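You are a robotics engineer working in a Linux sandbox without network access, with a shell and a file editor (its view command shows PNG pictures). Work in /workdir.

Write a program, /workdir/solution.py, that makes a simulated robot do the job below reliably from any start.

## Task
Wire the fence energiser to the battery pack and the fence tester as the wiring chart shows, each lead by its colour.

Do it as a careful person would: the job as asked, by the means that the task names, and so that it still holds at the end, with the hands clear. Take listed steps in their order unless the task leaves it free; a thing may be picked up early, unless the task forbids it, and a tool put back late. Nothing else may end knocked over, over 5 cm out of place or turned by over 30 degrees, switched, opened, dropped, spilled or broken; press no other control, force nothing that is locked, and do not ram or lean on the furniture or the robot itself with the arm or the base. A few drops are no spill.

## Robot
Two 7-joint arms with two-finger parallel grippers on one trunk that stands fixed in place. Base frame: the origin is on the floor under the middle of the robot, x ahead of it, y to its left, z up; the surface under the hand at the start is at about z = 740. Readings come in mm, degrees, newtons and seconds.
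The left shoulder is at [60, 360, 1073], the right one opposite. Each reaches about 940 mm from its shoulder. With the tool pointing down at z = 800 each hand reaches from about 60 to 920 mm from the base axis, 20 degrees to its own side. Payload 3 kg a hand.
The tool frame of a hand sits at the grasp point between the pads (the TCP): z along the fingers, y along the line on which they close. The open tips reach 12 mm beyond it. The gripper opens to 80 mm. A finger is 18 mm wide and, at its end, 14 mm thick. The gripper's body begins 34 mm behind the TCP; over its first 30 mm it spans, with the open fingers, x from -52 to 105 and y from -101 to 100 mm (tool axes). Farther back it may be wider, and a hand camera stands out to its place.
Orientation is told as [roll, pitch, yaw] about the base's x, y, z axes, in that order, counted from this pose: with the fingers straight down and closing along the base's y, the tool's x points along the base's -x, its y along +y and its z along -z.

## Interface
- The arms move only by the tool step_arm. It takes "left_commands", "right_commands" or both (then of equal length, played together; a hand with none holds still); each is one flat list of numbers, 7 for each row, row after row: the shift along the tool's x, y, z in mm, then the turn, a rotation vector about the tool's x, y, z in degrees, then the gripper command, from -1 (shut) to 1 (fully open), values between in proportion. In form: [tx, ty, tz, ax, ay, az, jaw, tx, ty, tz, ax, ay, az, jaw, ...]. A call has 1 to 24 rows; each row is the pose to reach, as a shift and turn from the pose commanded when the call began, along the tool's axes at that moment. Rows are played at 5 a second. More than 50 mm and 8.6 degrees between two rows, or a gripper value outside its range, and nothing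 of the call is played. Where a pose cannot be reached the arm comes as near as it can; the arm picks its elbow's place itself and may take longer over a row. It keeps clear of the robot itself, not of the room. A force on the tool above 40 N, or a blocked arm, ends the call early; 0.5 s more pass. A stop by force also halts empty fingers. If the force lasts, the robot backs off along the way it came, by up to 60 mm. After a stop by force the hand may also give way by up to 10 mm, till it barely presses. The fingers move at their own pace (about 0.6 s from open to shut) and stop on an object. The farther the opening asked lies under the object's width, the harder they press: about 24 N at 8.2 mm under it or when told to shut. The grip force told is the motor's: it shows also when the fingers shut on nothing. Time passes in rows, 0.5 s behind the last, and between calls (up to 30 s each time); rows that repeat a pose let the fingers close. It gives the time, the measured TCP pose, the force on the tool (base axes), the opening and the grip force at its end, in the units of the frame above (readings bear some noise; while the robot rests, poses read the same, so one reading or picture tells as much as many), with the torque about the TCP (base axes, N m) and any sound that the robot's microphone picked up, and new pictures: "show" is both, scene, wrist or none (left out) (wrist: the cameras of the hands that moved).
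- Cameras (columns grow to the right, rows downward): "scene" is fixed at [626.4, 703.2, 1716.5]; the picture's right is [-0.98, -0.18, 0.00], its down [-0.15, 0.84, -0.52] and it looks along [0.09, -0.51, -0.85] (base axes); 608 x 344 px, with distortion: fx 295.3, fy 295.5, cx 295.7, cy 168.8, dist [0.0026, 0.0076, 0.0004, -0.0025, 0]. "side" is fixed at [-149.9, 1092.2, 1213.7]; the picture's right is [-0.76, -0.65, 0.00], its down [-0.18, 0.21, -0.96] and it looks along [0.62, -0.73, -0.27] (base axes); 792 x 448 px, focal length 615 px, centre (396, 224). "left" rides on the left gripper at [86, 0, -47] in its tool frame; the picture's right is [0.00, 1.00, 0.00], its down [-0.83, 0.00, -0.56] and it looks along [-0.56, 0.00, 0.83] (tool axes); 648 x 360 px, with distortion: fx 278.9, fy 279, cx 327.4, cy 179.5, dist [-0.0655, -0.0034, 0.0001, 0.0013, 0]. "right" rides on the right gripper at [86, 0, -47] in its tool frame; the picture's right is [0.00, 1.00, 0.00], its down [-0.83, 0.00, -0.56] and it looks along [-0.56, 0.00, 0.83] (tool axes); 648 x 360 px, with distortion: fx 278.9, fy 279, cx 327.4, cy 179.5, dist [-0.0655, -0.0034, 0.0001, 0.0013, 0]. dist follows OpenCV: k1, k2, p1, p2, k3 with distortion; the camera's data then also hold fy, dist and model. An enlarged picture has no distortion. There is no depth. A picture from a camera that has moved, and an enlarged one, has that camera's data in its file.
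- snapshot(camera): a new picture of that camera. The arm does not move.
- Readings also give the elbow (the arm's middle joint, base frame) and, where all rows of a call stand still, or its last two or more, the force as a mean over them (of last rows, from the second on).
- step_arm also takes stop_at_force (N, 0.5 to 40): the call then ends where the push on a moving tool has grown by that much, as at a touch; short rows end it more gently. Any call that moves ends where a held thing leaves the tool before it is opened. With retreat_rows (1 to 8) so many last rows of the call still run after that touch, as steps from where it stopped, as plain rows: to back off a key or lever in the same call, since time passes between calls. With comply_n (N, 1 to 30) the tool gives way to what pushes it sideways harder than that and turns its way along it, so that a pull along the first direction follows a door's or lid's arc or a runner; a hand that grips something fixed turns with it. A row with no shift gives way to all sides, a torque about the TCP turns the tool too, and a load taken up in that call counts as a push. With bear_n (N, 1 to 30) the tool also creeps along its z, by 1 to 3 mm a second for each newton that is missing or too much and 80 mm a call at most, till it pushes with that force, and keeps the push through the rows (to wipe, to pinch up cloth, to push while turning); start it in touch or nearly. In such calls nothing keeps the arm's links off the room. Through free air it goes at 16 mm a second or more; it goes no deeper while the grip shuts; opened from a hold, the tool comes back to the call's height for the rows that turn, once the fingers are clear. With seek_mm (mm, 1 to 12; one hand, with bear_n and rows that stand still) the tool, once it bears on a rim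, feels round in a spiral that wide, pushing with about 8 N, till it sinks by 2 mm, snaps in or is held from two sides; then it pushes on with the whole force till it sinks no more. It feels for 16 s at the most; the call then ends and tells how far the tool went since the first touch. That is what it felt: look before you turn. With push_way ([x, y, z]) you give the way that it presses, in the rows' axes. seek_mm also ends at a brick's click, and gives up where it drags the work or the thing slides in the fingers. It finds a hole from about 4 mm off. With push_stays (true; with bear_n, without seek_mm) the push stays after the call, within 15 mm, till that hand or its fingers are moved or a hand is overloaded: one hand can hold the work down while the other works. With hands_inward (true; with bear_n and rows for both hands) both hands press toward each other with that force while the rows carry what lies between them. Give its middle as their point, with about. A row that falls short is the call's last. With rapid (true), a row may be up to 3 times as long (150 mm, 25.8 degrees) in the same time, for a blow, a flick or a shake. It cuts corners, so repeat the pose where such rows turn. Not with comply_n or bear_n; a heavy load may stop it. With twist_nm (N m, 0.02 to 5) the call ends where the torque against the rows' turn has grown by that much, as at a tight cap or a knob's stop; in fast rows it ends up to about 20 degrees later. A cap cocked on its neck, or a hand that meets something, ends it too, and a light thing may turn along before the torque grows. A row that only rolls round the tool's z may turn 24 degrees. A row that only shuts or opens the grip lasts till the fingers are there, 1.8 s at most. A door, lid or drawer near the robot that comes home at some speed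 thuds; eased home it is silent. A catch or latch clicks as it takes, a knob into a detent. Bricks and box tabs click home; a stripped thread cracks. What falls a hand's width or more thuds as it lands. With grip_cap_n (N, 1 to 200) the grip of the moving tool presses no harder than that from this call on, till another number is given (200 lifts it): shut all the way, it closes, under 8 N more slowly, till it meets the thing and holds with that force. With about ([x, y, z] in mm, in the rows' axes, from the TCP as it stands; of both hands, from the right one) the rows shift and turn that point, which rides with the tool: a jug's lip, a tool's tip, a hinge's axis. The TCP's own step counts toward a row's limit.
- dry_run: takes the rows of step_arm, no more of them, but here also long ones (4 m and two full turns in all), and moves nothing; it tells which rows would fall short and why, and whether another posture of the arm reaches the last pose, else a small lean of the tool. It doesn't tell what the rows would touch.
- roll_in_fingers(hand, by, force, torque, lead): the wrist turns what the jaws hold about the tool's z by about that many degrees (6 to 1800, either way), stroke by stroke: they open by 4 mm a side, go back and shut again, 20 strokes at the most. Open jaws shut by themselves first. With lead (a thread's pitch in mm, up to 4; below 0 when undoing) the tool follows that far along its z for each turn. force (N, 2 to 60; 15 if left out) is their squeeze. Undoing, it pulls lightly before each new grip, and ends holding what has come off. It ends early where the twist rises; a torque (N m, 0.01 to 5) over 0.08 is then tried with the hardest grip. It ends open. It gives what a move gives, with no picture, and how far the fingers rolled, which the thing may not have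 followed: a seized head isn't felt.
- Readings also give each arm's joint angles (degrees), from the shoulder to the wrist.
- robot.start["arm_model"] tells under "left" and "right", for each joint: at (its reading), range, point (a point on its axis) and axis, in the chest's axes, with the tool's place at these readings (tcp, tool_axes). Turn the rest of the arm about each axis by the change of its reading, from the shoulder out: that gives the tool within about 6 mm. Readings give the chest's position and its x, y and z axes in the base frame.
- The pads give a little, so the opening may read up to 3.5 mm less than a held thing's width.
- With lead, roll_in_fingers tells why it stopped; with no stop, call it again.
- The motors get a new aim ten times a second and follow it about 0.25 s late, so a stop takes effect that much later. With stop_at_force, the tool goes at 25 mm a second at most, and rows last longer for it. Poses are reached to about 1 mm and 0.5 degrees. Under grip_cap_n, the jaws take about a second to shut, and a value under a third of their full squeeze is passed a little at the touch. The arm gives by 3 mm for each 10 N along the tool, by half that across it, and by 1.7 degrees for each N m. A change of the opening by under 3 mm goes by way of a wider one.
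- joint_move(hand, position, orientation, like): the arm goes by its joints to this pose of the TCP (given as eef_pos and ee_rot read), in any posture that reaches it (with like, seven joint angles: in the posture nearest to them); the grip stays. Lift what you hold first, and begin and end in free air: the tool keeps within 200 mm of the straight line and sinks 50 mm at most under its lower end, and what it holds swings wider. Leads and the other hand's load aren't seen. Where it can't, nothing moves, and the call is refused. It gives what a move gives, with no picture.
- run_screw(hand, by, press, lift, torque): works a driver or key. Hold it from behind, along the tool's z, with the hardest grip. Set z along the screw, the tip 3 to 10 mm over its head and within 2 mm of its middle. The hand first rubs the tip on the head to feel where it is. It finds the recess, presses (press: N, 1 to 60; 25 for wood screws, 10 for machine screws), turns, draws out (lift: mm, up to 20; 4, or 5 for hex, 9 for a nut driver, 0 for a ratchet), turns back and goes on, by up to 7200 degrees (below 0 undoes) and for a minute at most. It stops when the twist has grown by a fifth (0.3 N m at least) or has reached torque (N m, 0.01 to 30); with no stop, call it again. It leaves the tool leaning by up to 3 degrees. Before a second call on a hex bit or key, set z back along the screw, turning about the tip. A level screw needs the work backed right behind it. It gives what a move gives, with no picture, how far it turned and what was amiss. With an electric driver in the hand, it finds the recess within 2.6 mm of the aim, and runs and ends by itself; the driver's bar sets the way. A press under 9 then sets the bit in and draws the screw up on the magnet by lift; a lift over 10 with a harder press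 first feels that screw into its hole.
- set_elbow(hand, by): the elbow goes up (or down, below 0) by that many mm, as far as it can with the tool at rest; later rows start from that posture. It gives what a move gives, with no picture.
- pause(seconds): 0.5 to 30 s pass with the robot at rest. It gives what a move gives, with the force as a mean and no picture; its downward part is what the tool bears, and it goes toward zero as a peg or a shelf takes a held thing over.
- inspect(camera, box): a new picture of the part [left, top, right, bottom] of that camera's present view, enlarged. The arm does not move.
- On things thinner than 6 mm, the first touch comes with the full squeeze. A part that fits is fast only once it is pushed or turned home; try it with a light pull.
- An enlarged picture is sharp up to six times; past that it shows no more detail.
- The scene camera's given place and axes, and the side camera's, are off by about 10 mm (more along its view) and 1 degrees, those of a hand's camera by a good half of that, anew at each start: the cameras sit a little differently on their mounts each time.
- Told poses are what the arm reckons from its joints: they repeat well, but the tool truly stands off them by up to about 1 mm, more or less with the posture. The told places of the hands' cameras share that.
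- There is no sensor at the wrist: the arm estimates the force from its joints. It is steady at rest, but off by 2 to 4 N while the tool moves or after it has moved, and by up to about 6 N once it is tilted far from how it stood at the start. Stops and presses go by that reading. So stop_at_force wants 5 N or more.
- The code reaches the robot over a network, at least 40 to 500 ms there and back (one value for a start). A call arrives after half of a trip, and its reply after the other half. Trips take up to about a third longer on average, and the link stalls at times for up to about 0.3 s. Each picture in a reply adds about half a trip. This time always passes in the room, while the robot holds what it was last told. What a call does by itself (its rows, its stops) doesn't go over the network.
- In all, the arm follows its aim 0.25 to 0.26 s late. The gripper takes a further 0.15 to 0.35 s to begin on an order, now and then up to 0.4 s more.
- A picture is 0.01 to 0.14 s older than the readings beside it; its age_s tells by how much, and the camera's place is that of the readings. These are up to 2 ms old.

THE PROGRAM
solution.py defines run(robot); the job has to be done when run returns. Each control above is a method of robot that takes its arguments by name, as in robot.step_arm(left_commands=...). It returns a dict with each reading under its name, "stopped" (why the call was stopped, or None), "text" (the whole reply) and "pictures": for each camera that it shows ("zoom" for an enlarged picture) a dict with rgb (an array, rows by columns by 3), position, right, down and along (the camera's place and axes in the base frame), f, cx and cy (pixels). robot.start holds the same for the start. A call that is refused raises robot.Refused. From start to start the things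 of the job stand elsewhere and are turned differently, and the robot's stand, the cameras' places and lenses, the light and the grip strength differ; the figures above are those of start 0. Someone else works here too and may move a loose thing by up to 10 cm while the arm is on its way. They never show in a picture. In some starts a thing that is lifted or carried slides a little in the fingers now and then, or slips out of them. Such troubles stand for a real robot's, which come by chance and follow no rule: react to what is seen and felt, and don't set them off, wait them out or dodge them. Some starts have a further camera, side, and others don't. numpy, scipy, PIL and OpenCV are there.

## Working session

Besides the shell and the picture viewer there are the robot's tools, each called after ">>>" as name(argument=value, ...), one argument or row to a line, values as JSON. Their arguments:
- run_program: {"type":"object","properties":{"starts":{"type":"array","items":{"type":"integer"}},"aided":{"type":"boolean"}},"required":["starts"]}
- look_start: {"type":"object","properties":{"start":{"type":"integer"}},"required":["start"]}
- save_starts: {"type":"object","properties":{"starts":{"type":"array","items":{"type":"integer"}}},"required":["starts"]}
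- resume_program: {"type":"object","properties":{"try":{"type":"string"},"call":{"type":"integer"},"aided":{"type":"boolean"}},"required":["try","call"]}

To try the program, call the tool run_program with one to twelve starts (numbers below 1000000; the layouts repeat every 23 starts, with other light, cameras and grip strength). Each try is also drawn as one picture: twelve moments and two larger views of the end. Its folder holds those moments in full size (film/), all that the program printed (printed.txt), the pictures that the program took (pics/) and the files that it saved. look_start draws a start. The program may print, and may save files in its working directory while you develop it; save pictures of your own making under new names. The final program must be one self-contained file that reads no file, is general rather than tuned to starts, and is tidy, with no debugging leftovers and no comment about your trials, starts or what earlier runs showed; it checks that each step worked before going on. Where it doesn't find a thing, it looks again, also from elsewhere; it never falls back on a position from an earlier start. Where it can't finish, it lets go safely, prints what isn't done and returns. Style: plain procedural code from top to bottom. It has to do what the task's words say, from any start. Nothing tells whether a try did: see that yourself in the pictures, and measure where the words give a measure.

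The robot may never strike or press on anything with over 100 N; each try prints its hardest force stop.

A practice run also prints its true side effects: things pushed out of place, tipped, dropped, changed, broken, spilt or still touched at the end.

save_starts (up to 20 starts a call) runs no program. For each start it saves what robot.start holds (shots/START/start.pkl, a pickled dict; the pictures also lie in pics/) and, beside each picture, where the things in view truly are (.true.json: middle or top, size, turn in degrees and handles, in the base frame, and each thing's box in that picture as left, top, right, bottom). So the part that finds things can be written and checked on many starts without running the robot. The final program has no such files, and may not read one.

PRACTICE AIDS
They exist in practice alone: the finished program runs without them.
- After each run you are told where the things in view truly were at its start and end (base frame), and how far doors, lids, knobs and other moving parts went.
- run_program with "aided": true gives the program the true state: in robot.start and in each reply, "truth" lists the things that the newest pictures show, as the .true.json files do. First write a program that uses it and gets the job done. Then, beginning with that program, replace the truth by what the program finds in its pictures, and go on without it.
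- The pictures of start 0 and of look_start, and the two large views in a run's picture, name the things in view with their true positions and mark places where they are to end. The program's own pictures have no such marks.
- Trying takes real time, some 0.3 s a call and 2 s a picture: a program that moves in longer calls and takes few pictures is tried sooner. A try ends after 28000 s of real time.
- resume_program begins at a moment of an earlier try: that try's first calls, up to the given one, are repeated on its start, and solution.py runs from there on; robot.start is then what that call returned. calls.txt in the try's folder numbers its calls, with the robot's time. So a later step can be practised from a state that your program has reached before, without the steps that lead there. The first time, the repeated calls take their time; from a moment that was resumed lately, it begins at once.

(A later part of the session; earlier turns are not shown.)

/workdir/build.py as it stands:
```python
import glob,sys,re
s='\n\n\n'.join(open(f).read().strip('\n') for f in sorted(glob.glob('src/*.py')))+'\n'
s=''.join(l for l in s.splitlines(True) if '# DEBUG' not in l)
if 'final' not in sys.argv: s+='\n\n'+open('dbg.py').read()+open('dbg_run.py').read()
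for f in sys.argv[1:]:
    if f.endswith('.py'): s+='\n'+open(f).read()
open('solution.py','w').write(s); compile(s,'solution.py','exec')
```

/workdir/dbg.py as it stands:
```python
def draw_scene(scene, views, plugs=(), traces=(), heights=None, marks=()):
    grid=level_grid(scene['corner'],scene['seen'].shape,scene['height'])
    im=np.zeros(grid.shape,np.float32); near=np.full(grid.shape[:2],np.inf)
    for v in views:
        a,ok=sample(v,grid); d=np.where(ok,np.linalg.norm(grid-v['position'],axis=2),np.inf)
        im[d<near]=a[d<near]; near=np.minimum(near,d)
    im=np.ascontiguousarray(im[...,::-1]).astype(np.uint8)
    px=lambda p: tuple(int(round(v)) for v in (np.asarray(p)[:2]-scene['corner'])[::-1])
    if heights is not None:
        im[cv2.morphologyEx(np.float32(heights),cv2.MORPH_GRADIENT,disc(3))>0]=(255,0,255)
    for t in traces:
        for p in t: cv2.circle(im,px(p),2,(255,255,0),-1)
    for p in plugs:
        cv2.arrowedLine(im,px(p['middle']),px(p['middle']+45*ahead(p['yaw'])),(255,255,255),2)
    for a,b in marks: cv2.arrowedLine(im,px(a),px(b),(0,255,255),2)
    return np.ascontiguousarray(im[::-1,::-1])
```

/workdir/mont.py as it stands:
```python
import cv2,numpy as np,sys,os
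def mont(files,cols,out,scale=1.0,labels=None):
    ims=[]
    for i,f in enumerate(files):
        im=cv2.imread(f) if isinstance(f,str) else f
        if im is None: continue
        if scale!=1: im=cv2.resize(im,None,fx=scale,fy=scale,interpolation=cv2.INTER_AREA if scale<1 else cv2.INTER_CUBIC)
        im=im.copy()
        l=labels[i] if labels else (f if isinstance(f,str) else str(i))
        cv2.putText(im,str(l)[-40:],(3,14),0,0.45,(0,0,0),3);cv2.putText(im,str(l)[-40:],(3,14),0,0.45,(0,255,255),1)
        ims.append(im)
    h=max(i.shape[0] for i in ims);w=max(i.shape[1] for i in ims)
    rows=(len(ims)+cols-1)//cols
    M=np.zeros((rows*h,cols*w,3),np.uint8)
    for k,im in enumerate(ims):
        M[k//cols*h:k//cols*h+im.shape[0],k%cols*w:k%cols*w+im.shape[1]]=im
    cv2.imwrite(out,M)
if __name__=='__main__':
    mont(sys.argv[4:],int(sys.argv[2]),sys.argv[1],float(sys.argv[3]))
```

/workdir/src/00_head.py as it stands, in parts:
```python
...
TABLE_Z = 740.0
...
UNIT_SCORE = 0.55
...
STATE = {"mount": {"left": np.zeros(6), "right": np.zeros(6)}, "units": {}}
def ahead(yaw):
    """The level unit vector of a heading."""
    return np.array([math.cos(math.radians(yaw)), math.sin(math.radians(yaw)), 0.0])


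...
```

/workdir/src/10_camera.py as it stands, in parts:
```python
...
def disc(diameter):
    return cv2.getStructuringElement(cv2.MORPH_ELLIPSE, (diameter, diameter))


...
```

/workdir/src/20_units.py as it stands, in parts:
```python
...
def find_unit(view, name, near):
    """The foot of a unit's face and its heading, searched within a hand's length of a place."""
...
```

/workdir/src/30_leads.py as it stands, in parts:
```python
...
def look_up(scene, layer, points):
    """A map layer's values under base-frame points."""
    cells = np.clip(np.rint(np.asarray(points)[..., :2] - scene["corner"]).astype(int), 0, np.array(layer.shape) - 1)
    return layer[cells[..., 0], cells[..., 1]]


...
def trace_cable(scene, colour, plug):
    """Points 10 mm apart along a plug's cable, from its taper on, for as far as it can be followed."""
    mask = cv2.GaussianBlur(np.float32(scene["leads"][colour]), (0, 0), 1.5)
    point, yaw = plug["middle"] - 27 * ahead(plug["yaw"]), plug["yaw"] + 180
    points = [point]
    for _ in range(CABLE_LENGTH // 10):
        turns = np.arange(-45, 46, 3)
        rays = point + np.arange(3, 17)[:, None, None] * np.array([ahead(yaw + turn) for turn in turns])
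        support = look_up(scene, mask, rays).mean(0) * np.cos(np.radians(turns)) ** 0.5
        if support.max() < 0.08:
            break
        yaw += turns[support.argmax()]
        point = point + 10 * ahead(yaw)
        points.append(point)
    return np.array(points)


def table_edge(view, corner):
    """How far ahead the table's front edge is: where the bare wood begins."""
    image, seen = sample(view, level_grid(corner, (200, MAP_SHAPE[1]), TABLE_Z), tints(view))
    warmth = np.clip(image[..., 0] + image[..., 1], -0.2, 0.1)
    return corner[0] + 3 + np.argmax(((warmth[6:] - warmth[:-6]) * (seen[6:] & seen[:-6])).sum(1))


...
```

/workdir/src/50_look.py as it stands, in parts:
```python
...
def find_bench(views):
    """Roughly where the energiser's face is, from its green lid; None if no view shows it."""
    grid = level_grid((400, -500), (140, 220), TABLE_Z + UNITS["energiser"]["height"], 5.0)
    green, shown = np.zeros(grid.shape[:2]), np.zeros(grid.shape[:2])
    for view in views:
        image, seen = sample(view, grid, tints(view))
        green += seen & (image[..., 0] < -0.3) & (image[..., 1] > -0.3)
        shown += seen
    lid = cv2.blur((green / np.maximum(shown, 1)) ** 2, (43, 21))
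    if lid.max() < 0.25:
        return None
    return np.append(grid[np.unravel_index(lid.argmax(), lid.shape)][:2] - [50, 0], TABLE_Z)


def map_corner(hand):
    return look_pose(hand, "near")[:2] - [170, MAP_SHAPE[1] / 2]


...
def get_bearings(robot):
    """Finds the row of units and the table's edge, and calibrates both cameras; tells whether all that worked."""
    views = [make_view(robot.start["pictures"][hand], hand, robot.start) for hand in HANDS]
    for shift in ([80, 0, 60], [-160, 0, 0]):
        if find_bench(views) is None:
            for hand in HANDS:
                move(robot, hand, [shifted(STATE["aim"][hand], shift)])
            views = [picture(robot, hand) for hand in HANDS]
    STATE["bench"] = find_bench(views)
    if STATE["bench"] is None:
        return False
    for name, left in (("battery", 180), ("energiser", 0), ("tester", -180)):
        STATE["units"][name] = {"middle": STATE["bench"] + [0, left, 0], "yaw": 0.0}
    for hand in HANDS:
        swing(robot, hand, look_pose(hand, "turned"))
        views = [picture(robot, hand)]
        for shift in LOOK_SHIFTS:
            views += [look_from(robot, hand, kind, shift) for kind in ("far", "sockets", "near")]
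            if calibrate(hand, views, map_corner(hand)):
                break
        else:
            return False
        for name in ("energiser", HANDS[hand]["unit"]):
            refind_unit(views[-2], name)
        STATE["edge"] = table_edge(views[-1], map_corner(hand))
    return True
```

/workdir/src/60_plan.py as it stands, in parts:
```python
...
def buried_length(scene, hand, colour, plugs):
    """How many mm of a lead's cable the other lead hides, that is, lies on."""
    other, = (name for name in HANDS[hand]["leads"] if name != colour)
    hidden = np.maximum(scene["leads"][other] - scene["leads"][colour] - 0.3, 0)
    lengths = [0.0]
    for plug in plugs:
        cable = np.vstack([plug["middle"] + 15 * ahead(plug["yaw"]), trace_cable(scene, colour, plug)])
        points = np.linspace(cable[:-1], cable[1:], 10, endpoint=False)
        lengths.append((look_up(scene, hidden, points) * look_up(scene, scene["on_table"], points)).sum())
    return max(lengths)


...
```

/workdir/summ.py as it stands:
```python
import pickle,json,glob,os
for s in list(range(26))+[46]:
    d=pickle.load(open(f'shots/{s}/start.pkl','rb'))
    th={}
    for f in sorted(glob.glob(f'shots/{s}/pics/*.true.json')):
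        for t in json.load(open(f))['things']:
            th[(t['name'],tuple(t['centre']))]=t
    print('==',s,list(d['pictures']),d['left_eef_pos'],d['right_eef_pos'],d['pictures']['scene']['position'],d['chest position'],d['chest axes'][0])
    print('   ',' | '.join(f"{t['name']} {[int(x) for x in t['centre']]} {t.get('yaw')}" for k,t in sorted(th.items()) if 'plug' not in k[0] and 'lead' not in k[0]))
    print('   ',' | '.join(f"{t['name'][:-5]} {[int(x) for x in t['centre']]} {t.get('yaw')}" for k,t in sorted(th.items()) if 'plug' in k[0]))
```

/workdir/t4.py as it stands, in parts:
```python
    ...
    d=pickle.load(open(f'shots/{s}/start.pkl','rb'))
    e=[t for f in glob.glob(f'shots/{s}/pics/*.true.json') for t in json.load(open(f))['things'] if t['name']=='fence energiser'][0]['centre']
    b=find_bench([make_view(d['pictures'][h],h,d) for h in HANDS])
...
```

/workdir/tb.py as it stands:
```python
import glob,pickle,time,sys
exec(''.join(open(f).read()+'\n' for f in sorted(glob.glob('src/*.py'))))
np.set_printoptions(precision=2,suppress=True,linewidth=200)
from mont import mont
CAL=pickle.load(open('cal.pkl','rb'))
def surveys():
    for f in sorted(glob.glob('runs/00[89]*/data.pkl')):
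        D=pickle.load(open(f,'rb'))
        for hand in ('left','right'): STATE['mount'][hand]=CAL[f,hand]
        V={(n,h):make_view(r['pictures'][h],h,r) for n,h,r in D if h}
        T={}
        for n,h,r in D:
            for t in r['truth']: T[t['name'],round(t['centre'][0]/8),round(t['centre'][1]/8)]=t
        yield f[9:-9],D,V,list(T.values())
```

View /workdir/v/a.png

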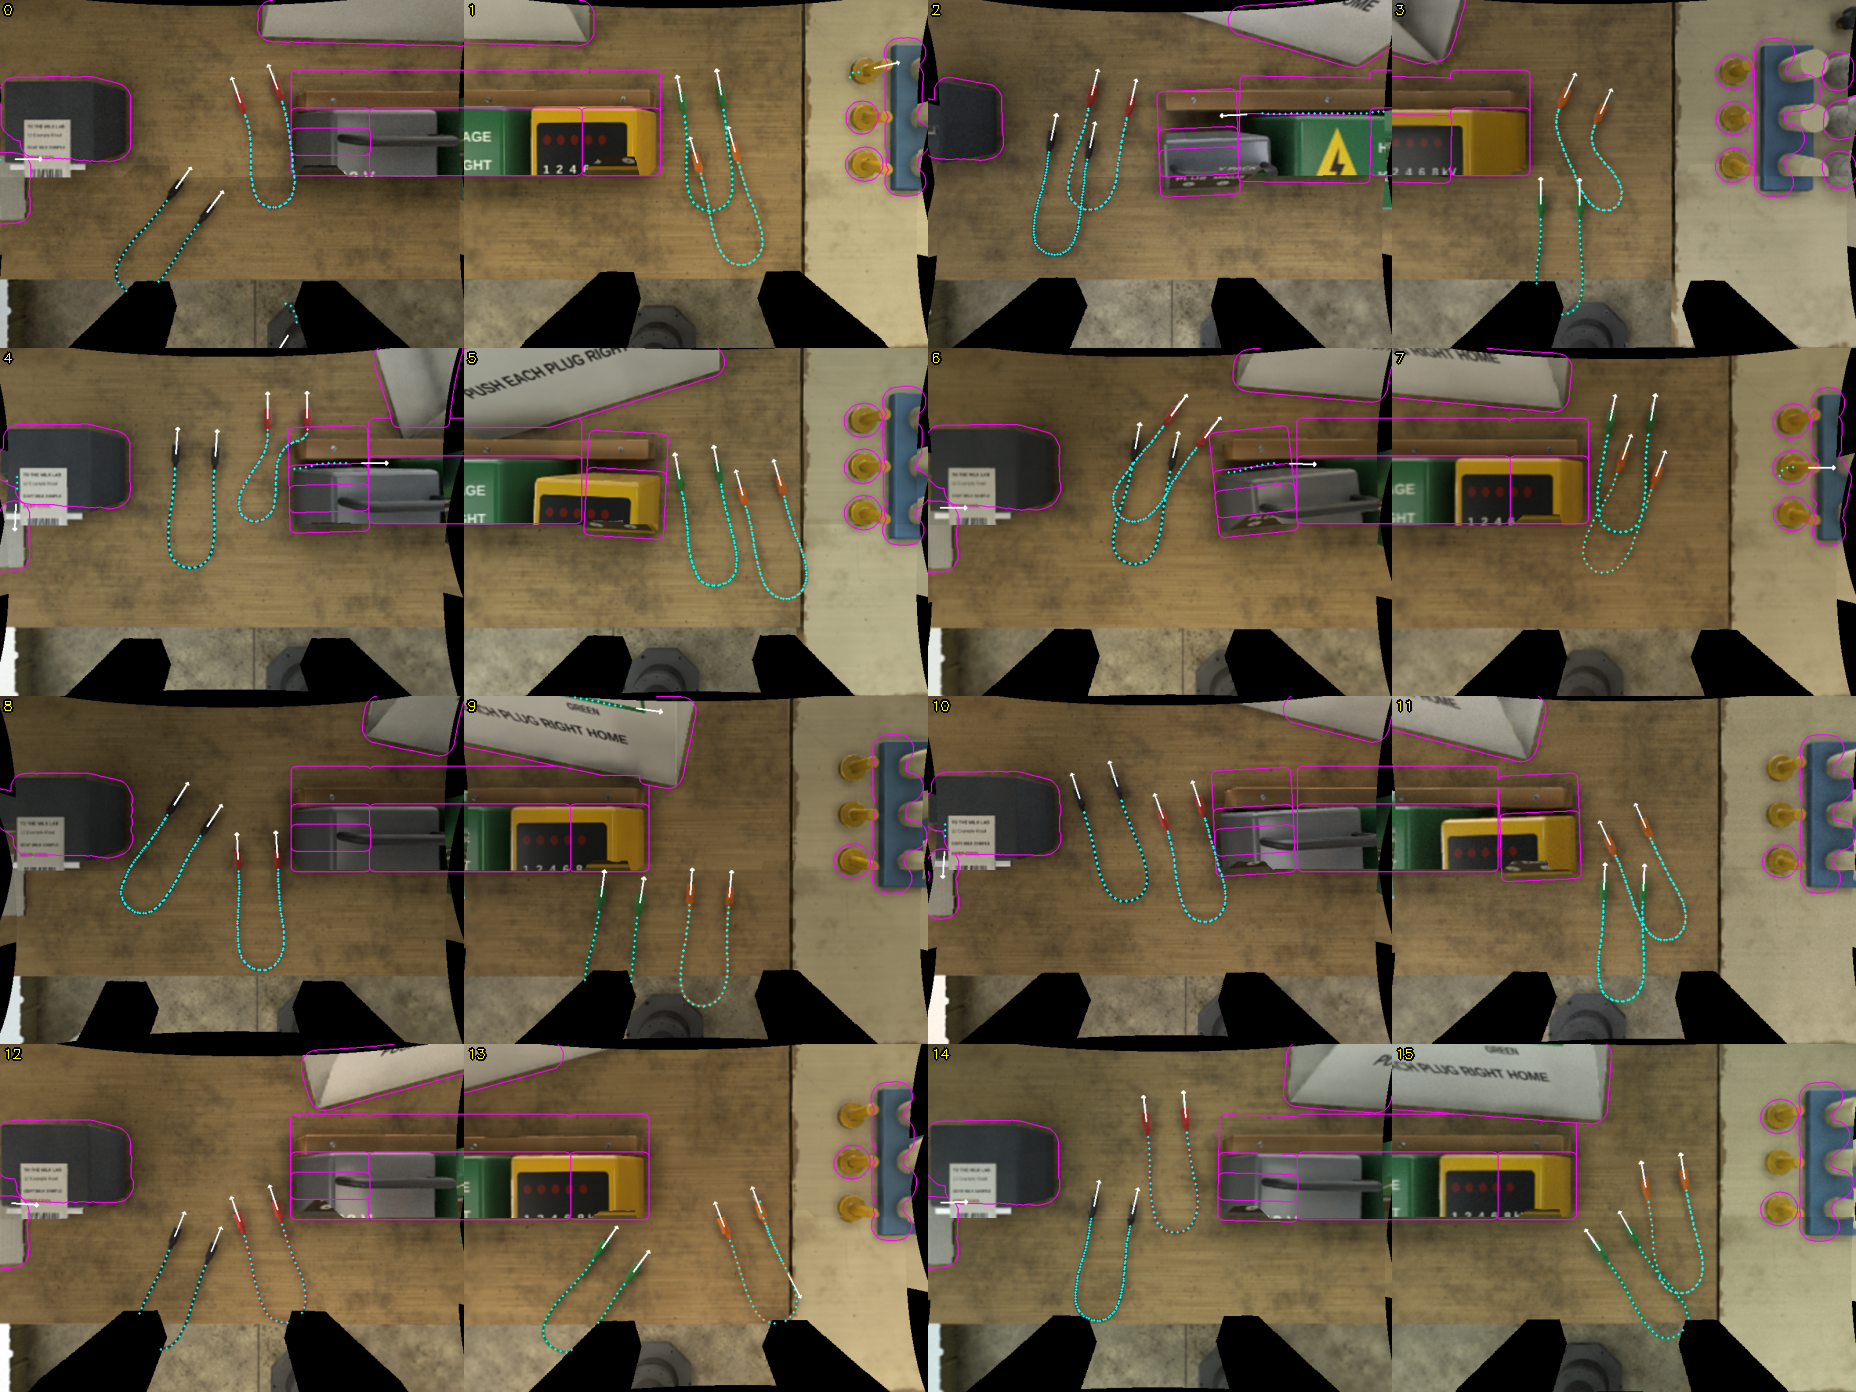

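```bash
cd /workdir && python summ.py | grep '^==' | cut -c1-150 | sed "s/'//g"; python mont.py v/a.png 6 0.45 $(for s in 1 2 3 7 14 15 16 21; do echo shots/$s/pics/*_left.png shots/$s/pics/*_right.png shots/$s/pics/*_scene.png; done)
```

```text
== 0 [scene, right, left, side] [606.6, 286.3, 1122.6] [650.5, -107.7, 1134.3] [ 626.4  703.2 1716.5] [0.0, 0.0, 1073.0] [1.0, -0.0004, 0.0]
== 1 [scene, right, left, side] [490.5, 338.8, 1106.1] [595.3, -173.1, 1062.6] [ 563.9  740.9 1697.3] [-0.0, 0.0, 1072.8] [1.0, -0.0004, 0.0]
== 2 [scene, right, left, side] [582.8, 375.4, 1135.0] [610.8, -184.2, 1057.3] [ 602.6  473.1 1841.9] [0.1, 0.1, 1072.9] [1.0, 0.0, 0.0]
== 3 [scene, right, left, side] [577.6, 308.2, 1116.4] [636.6, -150.8, 1097.0] [ 663.4  862.4 1562.5] [-0.2, -0.2, 1073.1] [1.0, -0.0004, 0.0]
== 4 [scene, right, left, side] [526.6, 366.3, 1079.4] [526.0, -95.5, 1080.0] [ 328.7 -700.6 1217.5] [0.0, -0.0, 1072.9] [1.0, 0.0, 0.0]
== 5 [scene, right, left, side] [508.5, 278.6, 1073.6] [570.8, -145.7, 1137.1] [ 111.2 1078.7 1587.2] [-0.0, -0.1, 1072.9] [1.0, 0.0, 0.0]
== 6 [scene, right, left, side] [471.7, 331.1, 1079.5] [559.0, -148.6, 1099.8] [ 427.6  582.3 1700.2] [-0.0, -0.0, 1073.1] [1.0, 0.0, 0.0]
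== 7 [scene, right, left, side] [462.1, 257.2, 1137.2] [532.6, -101.2, 1032.2] [ 263.2  969.5 1086.4] [0.2, 0.1, 1073.0] [1.0, -0.0004, 0.0]
== 8 [scene, right, left, side] [467.8, 260.3, 1063.9] [540.1, -98.4, 1090.8] [ 366.5  998.5 1242. ] [-0.1, 0.1, 1072.9] [1.0, 0.0, 0.0]
== 9 [scene, right, left, side] [504.9, 252.1, 1056.5] [614.0, -171.8, 1123.7] [ -17.   754.5 2334.1] [0.1, -0.1, 1073.0] [1.0, -0.0004, 0.0]
== 10 [scene, right, left, side] [324.1, 686.4, 1040.4] [679.1, -140.3, 1054.7] [  76.  -658.  1278.1] [-0.0, -0.0, 1072.8] [1.0, 0.0, 0.0]
== 11 [scene, right, left, side] [556.2, 347.6, 1074.7] [551.3, -196.3, 1095.1] [ 146.4 -617.6 1234. ] [-0.0, 0.1, 1073.1] [1.0, -0.0004, 0.0]
== 12 [scene, right, left, side] [498.2, 293.7, 1125.8] [515.7, -108.3, 1087.4] [ -16.4  562.  1328.6] [0.1, 0.1, 1072.9] [1.0, -0.0004, 0.0]
== 13 [scene, right, left, side] [547.9, 333.2, 1062.5] [512.2, -108.0, 1138.5] [ 129.7 -612.8 1111. ] [0.0, -0.1, 1072.9] [1.0, 0.0, 0.0]
== 14 [scene, right, left, side] [507.8, 446.9, 1054.1] [433.7, -551.8, 1075.4] [ 615.1  753.8 1846.1] [-0.2, 0.0, 1073.1] [1.0, 0.0, 0.0]
== 15 [scene, right, left, side] [577.4, 354.7, 1132.7] [615.2, -181.5, 1122.2] [ 209.3  885.1 1403. ] [0.1, 0.0, 1073.1] [1.0, -0.0004, 0.0]
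== 16 [scene, right, left, side] [506.9, 334.4, 1073.7] [627.9, -196.5, 1135.9] [ 111.6 -605.1 1227.2] [-0.2, 0.0, 1073.1] [1.0, -0.0004, 0.0]
== 17 [scene, right, left, side] [502.5, 287.4, 1040.7] [510.9, -152.5, 1125.3] [ 279.6 -629.  1301.4] [-0.1, -0.0, 1072.9] [1.0, -0.0004, 0.0
== 18 [scene, right, left, side] [462.4, 276.8, 1108.2] [656.0, -233.7, 1109.0] [ 341.9 -793.  1130.2] [0.1, -0.2, 1073.1] [1.0, -0.0004, 0.0]
== 19 [scene, right, left, side] [585.1, 301.5, 1045.2] [617.8, -139.8, 1135.9] [ 713.6  842.4 1601.7] [-0.0, -0.1, 1073.2] [1.0, -0.0004, 0.0
== 20 [scene, right, left, side] [612.0, 314.5, 1069.9] [578.8, -216.4, 1132.0] [  76.4 -607.7 1241.1] [0.1, 0.1, 1072.9] [1.0, -0.0004, 0.0]
== 21 [scene, right, left, side] [590.3, 285.8, 1081.4] [639.2, -226.1, 1119.7] [ 601.8  388.5 1901.4] [-0.0, -0.0, 1073.1] [1.0, -0.0004, 0.0
== 22 [scene, right, left, side] [538.5, 287.9, 1073.9] [564.1, -117.5, 1116.0] [  19.9  577.8 1428.4] [-0.0, -0.2, 1073.0] [1.0, 0.0, 0.0]
== 23 [scene, right, left, side] [518.0, 271.2, 1031.2] [528.1, -151.7, 1042.4] [ 461.3 -782.1 1088.9] [0.1, -0.0, 1073.0] [1.0, -0.0004, 0.0]
== 24 [scene, right, left, side] [585.0, 354.7, 1117.3] [627.6, -118.6, 1039.5] [ 689.9  385.7 2225.8] [0.1, -0.2, 1073.0] [1.0, 0.0, 0.0]
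== 25 [scene, right, left, side] [446.4, 294.5, 1134.9] [546.5, -161.6, 1076.2] [ 534.4  190.7 1887.8] [0.0, -0.2, 1073.0] [1.0, -0.0004, 0.0]
== 46 [scene, right, left, side] [580.1, 290.2, 1066.1] [625.6, -159.3, 1113.9] [ 224.3 -611.2 1311.9] [0.1, -0.0, 1073.0] [1.0, -0.0004, 0.0]
```

View /workdir/v/a.png

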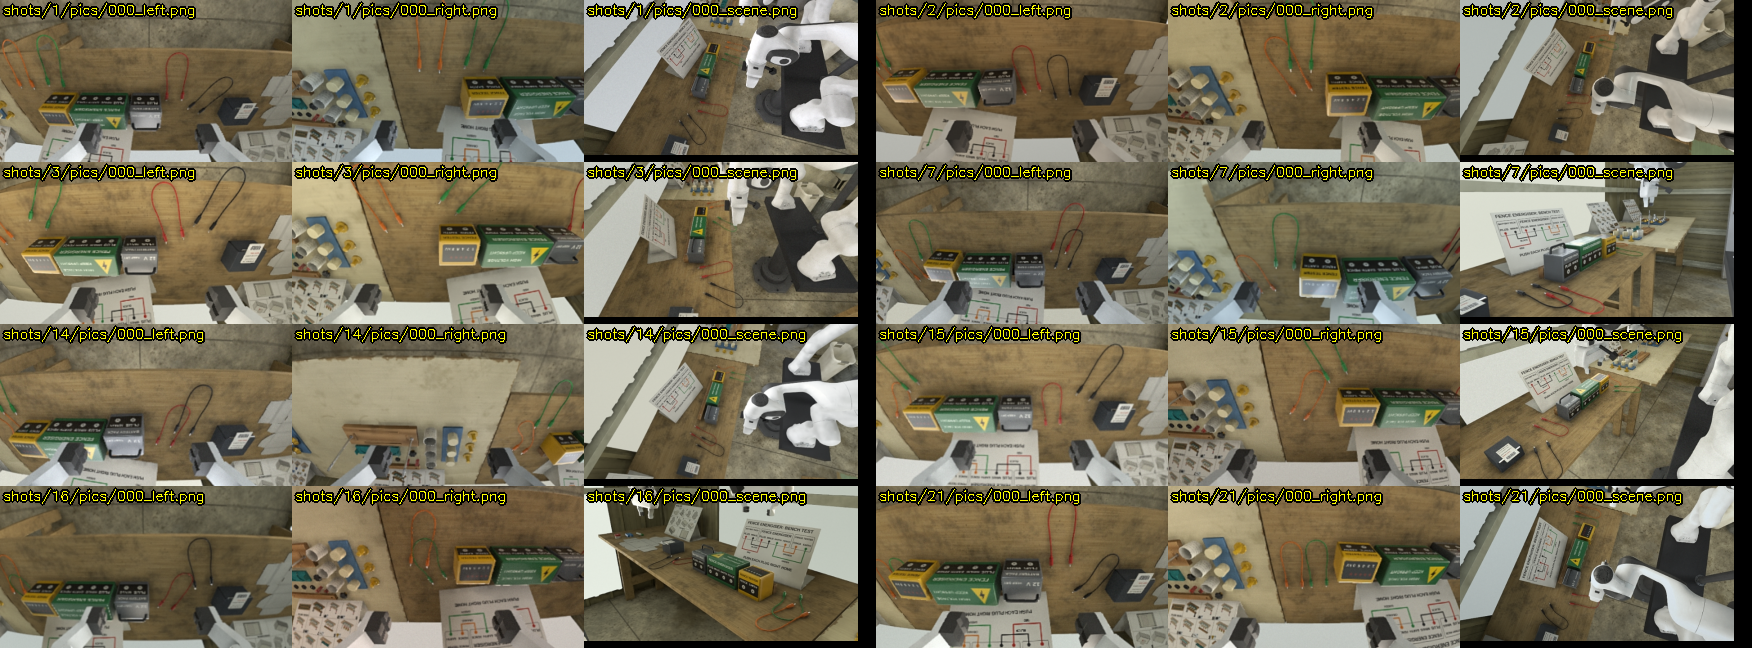

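```bash
cd /workdir && python summ.py | sed -n 5p | cut -c1-500; python - <<'EOF'
s=open('t4.py').read()
s=s.replace("if t['name']=='fence energiser'][0]['centre']","if 'energiser' in t['name']]; e=e[0]['centre'] if e else [0,0,0]")
open('t4.py','w').write(s)
s=open('src/50_look.py').read()
s=s.replace("- [50, 0], TABLE_Z)","- [25, 0], TABLE_Z)")
s=s.replace('''        STATE["edge"] = table_edge(views[-1], map_corner(hand))
    return True''','''        STATE["edge"] = table_edge(views[-1], map_corner(hand))
    middles = np.array([unit["middle"] for unit in STATE["units"].values()])
    STATE["bench"] = np.array([middles[:, 0].max(), middles[:, 1].mean(), TABLE_Z])
    return True''')
open('src/50_look.py','w').write(s)
EOF
python t4.py
```

```text
    battery pack [795, 330, 811] -90.0 | fence tester [795, -30, 795] -90.0 | follower [755, -450, 760] -90.0
0 [5. 0.]; 1 [800. 130.]; 2 [-5.  5.]; 3 [  0. -20.]; 4 [-65.  10.]; 5 [-70.   0.]; 6 [790.  95.]; 7 [-80.   0.]; 8 [-38.  -4.]; 9 [  0. -10.]; 10 [-70.  85.]; 11 [5. 5.]; 12 [770. 105.]; 13 [-65.  10.]; 14 [-29.   9.]; 15 [  0. -10.]; 16 [810. 100.]; 17 [-85.   0.]; 18 [795.  90.]; 19 [-25.  -5.]; 20 [10.  5.]; 21 [15.  0.]; 22 [-5.  0.]; 23 [-80.  15.]; 24 [ -5. -15.]; 25 [725.  90.]; 46 [0. 0.]; start0 left 557 [0.0, 0.0] black [668.39 495.97 755.2  -37.    35.     0.  ] 0.6
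start0 right 558 [0.7, 0.0] orange [ 590.54 -309.83  752.2   -51.5     0.      0.  ] 1.2
start14 left 557 [0.9, 0.0] black [601.77 641.06 752.2   73.5    0.     0.  ] 1.3
start14 right 557 [0.0, 0.0] green [680.44 -67.99 755.2    0.    35.     0.  ] 0.5
start22 left 557 [0.0, 0.0] black [845.87 478.53 755.2   -4.    35.     0.  ] 0.6
start22 right 557 [0.0, 0.0] orange [ 778.96 -292.82  755.2    16.     35.      0.  ] 0.5
start4 left 557 [8.9, 0.0] black [668.25 501.96 752.2   76.5    0.     0.  ] 1.5
start4 right 556 [0.6, 0.0] orange [ 654.38 -161.95  752.2  -113.      0.      0.  ] 1.1
start24 left 556 [0.0, 0.0] red [566.95 451.17 752.2   87.     0.     0.  ] 1.4
start24 right 556 [0.0, 0.0] green [687.14 -16.01 755.2   -8.    35.     0.  ] 0.6
start25 left 556 [0.0, 0.0] red [651.01 363.74 754.12 105.   -15.     0.  ] 1.0
start25 right 557 [3.3, 0.0] green [ 699.  -196.3  755.2   -2.    35.     0. ] 0.5
start26 left 556 [0.0, 0.0] black [675.3  487.25 755.2  -22.    35.     0.  ] 0.4
start26 right 555 [0.0, 0.0] green [564.51  27.47 752.2  -25.5    0.     0.  ] 1.0
start28 left 557 [0.0, 0.0] black [740.11 498.31 755.2  -11.    35.     0.  ] 0.5
start28 right 557 [1.3, 0.0] green [ 677.81 -193.95  755.2    35.     35.      0.  ] 0.4
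start29 left 555 [2.1, 0.0] black [577.88 462.05 752.2   85.     0.     0.  ] 1.4
start29 right 557 [0.0, 0.0] orange [ 726.31 -295.38  755.2     8.     35.      0.  ] 0.5
start30 left 556 [0.0, 0.0] red [698.49 385.7  755.2  -10.    35.     0.  ] 0.5
start30 right 557 [0.0, 0.0] green [ 580.45 -181.87  752.2   -95.      0.      0.  ] 1.4
start31 left 556 [0.0, 0.5] red [563.33 371.25 752.2  126.5    0.     0.  ] 1.4
start31 right 557 [0.0, 0.0] orange [ 716.17 -271.79  755.2    11.     35.      0.  ] 0.6
start32 left 556 [0.0, 4.7] red [563.76 378.74 752.2  123.5    0.     0.  ] 1.3
start32 right 556 [0.0, 0.0] orange [ 781.55 -296.79  755.2    36.     35.      0.  ] 0.6
start33 left 557 [0.0, 0.0] black [563.14 375.25 752.2    7.5    0.     0.  ] 0.9
start33 right 557 [0.0, 0.0] green [ 563.16 -195.82  752.2  -126.5     0.      0.  ] 1.5
start34 left 557 [0.0, 0.0] black [681.23 483.52 755.2  -24.    35.     0.  ] 0.5
start34 right 557 [0.0, 0.0] green [ 564.05 -187.43  752.2  -131.5     0.      0.  ] 1.3
start35 left 556 [1.8, 0.0] black [667.9 371.8 752.2  -3.5   0.    0. ] 0.8
start35 right 557 [0.0, 0.0] green [ 672.87 -136.01  755.2    32.     42.      0.  ] 0.6
start36 left 558 [0.0, 0.0] black [637.21 562.19 752.2   83.5    0.     0.  ] 1.7
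start36 right 558 [0.2, 0.0] green [ 711.6  -188.58  755.2     5.     35.      0.  ] 0.6
```

View /workdir/v/a.png

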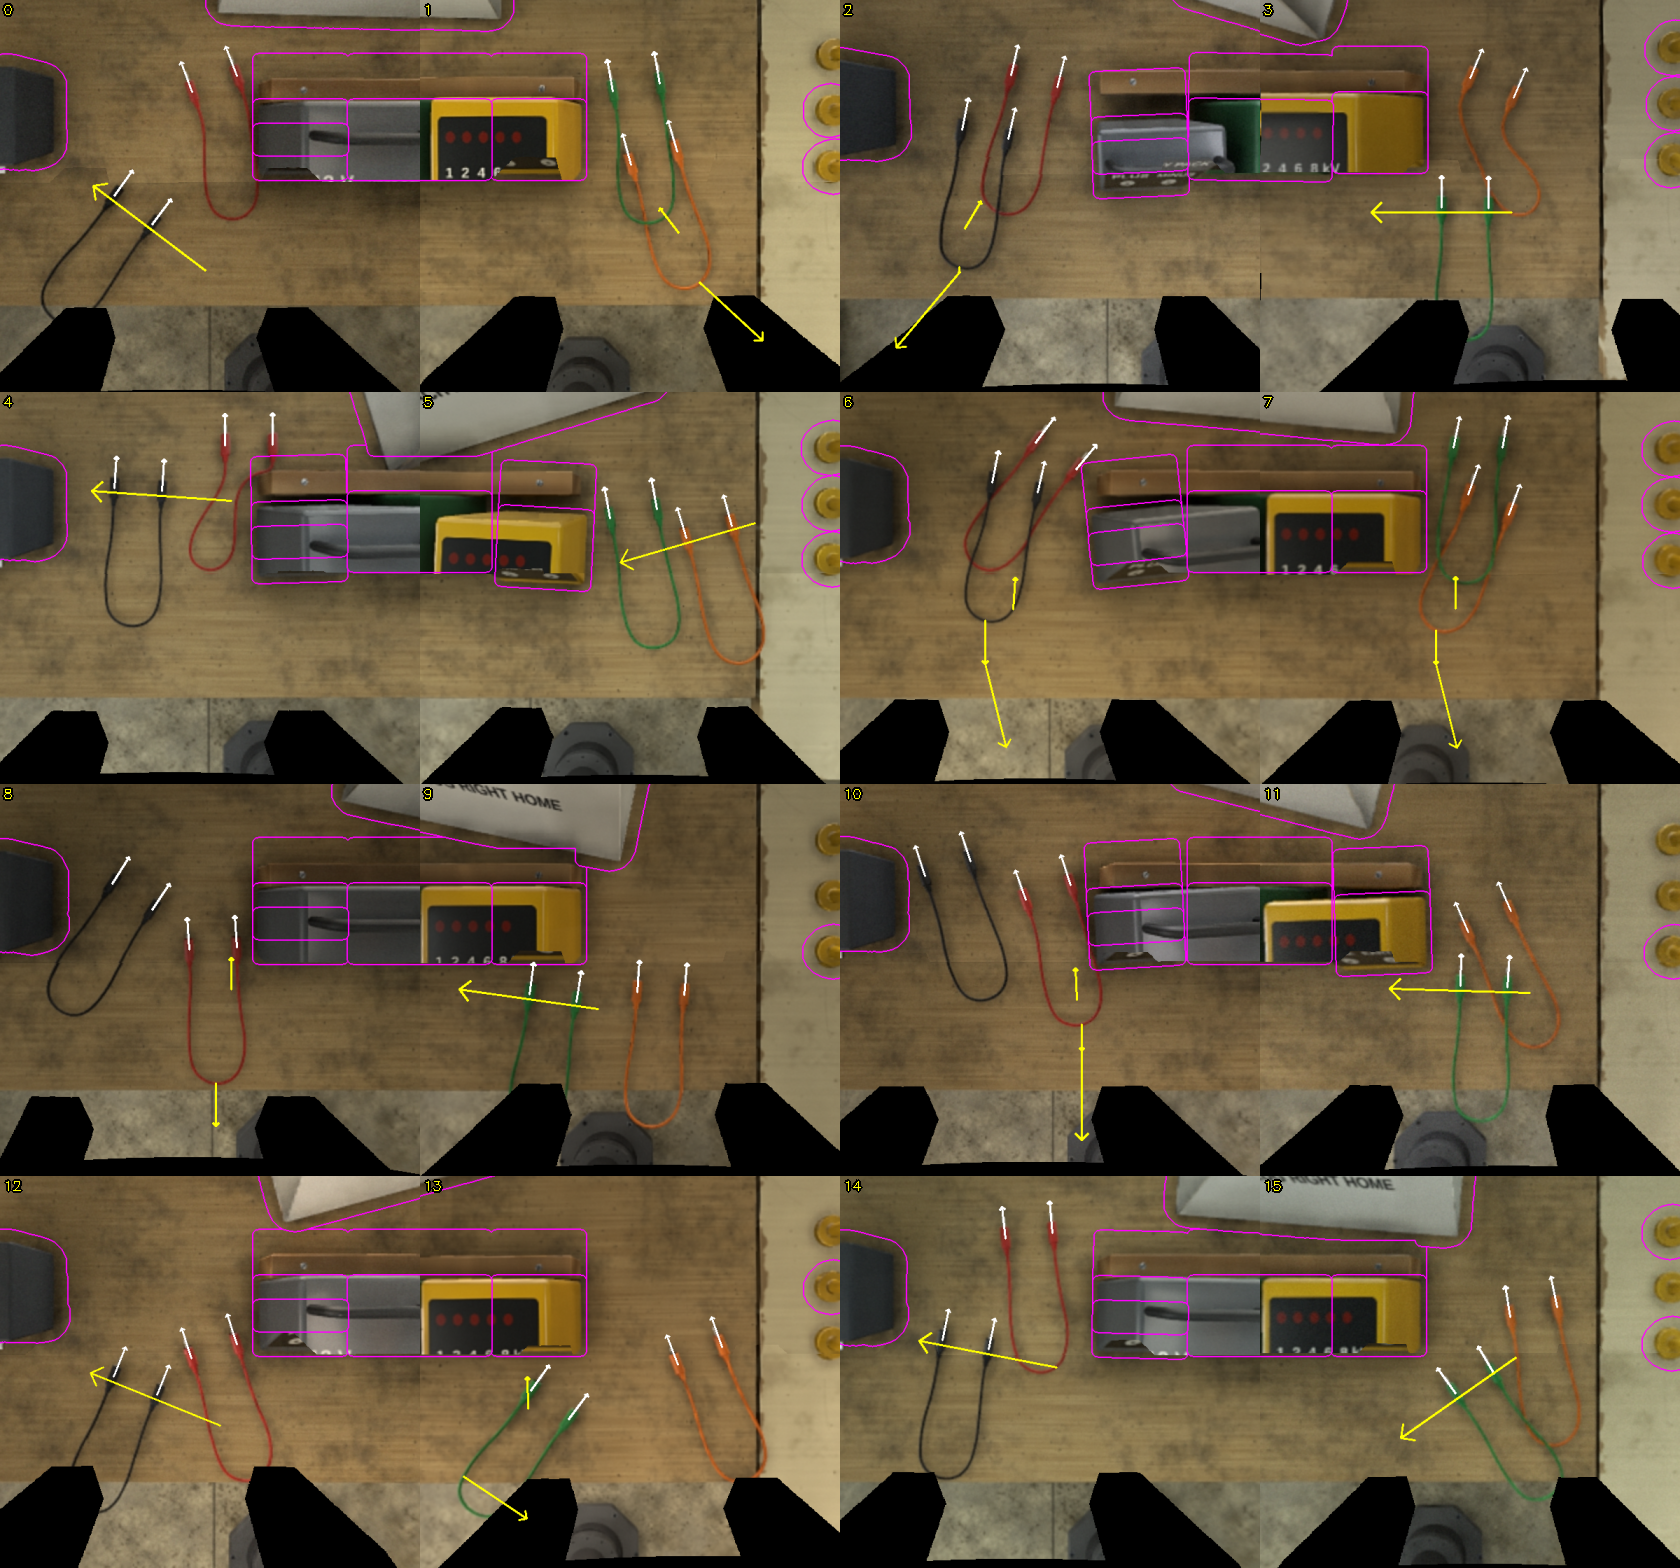

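```bash
cd /workdir && python - <<'EOF'
s=open('src/50_look.py').read()
s=s.replace('''    if lid.max() < 0.25:
        return None
    return np.append(grid[np.unravel_index(lid.argmax(), lid.shape)][:2] - [25, 0], TABLE_Z)
''','''    near = np.append(grid[np.unravel_index(lid.argmax(), lid.shape)][:2], TABLE_Z)
    unit = max((find_unit(view, "energiser", near) for view in views), key=lambda unit: unit["score"])
    print(round(float(unit["score"]), 2), end=' ')  # DEBUG
    return unit["middle"] if unit["score"] > UNIT_SCORE else None
''').replace("Roughly where the energiser's face is, from its green lid; None if no view shows it.","Where the energiser's face is, searched round the largest green patch; None if no view shows it.")
open('src/50_look.py','w').write(s)
s=open('src/60_plan.py').read()
s=s.replace('''    hidden = np.maximum(scene["leads"][other] - scene["leads"][colour] - 0.3, 0)
''','''    hidden = (cv2.dilate(scene["leads"][other], disc(9)) > 0.6) & (cv2.dilate(scene["leads"][colour], disc(3)) < 0.3)
''').replace("// 1.5","// 3")
open('src/60_plan.py','w').write(s)
s=open('src/30_leads.py').read()
s=s.replace('''        point = point + 10 * ahead(yaw)
''','''        section = point + 10 * ahead(yaw) + np.arange(-3, 4)[:, None] * ahead(yaw + 90)
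        point = np.average(section, 0, look_up(scene, mask, section) ** 2 + 0.02)
''')
open('src/30_leads.py','w').write(s)
EOF
python t4.py | cut -c1-900; python build.py
```

```text
0.8 0 [ 0.4  -0.78]; 0.84 1 [794.   154.21]; 0.82 2 [ 3.   -2.69]; 0.84 3 [-0.4  -0.73]; 0.83 4 [-2.   -1.23]; 0.85 5 [-5.    1.08]; 0.86 6 [784.   101.62]; 0.87 7 [-10.4   -0.83]; 0.83 8 [9.43 3.42]; 0.84 9 [ 6.   -3.77]; 0.78 10 [-13.    20.33]; 0.83 11 [ 1.   -2.94]; 0.86 12 [783.4   99.11]; 0.82 13 [-8.4   7.28]; 0.84 14 [ -5.   -10.56]; 0.78 15 [-2.6  -6.38]; 0.81 16 [795.99 106.97]; 0.81 17 [ 0.   -4.21]; 0.84 18 [801.    93.06]; 0.8 19 [ 2.61 12.19]; 0.84 20 [7.   4.65]; 0.84 21 [-1.   -4.11]; 0.84 22 [9.61 0.61]; 0.87 23 [-5.  -0.5]; 0.84 24 [ 1.   -5.86]; 0.85 25 [796.6   91.21]; 0.8 46 [ 6.4  -4.95]; start0 left 557 [0.0, 0.0] black [668.39 495.97 755.2  -37.    35.     0.  ] 0.7
start0 right 558 [3.0, 0.0] green [ 679.24 -251.31  752.2   -64.93    0.      0.  ] 0.7
start14 left 557 [1.0, 0.0] black [601.52 640.93 752.2   74.58   0.     0.  ] 1.3
start14 right 557 [0.0, 0.0] green [680.44 -67.99 755.2    0.    35.     0.  ] 0.5
start22 left 557 [0.0, 0.0] black [845.87 478.53 755.2   -4.    35.     0.  ] 0.7
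start22 right 557 [0.0, 0.0] orange [ 778.96 -292.82  755.2    16.     35.      0.  ] 0.5
start4 left 557 [12.0, 0.0] black [668.08 501.84 752.2   77.12   0.     0.  ] 1.6
start4 right 556 [8.0, 0.0] green [ 721.62 -204.19  752.2   -90.44    0.      0.  ] 0.8
start24 left 556 [0.0, 0.0] red [566.49 450.72 752.2   87.78   0.     0.  ] 1.5
start24 right 556 [0.0, 0.0] green [687.14 -16.01 755.2   -8.    35.     0.  ] 0.7
start25 left 556 [0.0, 0.0] red [651.   363.44 754.12 105.17 -15.     0.  ] 1.1
start25 right 557 [9.0, 0.0] green [ 699.  -196.3  755.2   -2.    35.     0. ] 0.6
start26 left 556 [0.0, 0.0] black [675.3  487.25 755.2  -22.    35.     0.  ] 0.5
start26 right 555 [0.0, 0.0] green [564.54  27.5  752.2  -26.21   0.     0.  ] 1.1
start28 left 557 [0.0, 0.0] black [740.11 498.31 755.2  -11.    35.     0.  ] 0.6
start28 right 557 [18.0, 0.0] green [ 677.81 -193.95  755.2    35.     35.      0.  ] 0.5
start29 left 555 [2.0, 0.0] black [578.5  461.85 752.2   84.21   0.     0.  ] 1.4
start29 right 557 [0.0, 0.0] orange [ 726.31 -295.38  755.2     8.     35.      0.  ] 0.6
start30 left 556 [0.0, 0.0] red [698.49 385.7  755.2  -10.    35.     0.  ] 0.6
start30 right 557 [0.0, 0.0] green [ 580.57 -181.79  752.2   -93.86    0.      0.  ] 1.4
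start31 left 556 [0.0, 0.0] red [563.21 370.91 752.2  127.32   0.     0.  ] 1.4
start31 right 557 [0.0, 13.0] orange [ 716.17 -271.79  755.2    11.     35.      0.  ] 0.6
start32 left 556 [0.0, 7.0] red [563.74 378.43 752.2  124.48   0.     0.  ] 1.3
start32 right 556 [0.0, 0.0] orange [ 781.55 -296.79  755.2    36.     35.      0.  ] 0.6
start33 left 557 [0.0, 0.0] black [562.73 375.1  752.2    5.16   0.     0.  ] 0.9
start33 right 557 [0.0, 0.0] green [ 563.36 -196.01  752.2  -127.59    0.      0.  ] 1.4
start34 left 557 [0.0, 0.0] black [681.23 483.52 755.2  -24.    35.     0.  ] 0.5
start34 right 557 [0.0, 0.0] green [ 563.68 -186.86  752.2  -134.2     0.      0.  ] 1.2
start35 left 556 [3.0, 0.0] black [667.96 371.87 752.2   -3.75   0.     0.  ] 0.8
start35 right 557 [0.0, 0.0] green [ 672.87 -136.01  755.2    32.     42.      0.  ] 0.6
start36 left 558 [0.0, 0.0] black [636.69 561.94 752.2   83.     0.     0.  ] 1.5
start36 right 558 [4.0, 0.0] green [ 711.6  -188.58  755.2     5.     35.      0.  ] 0.6
```

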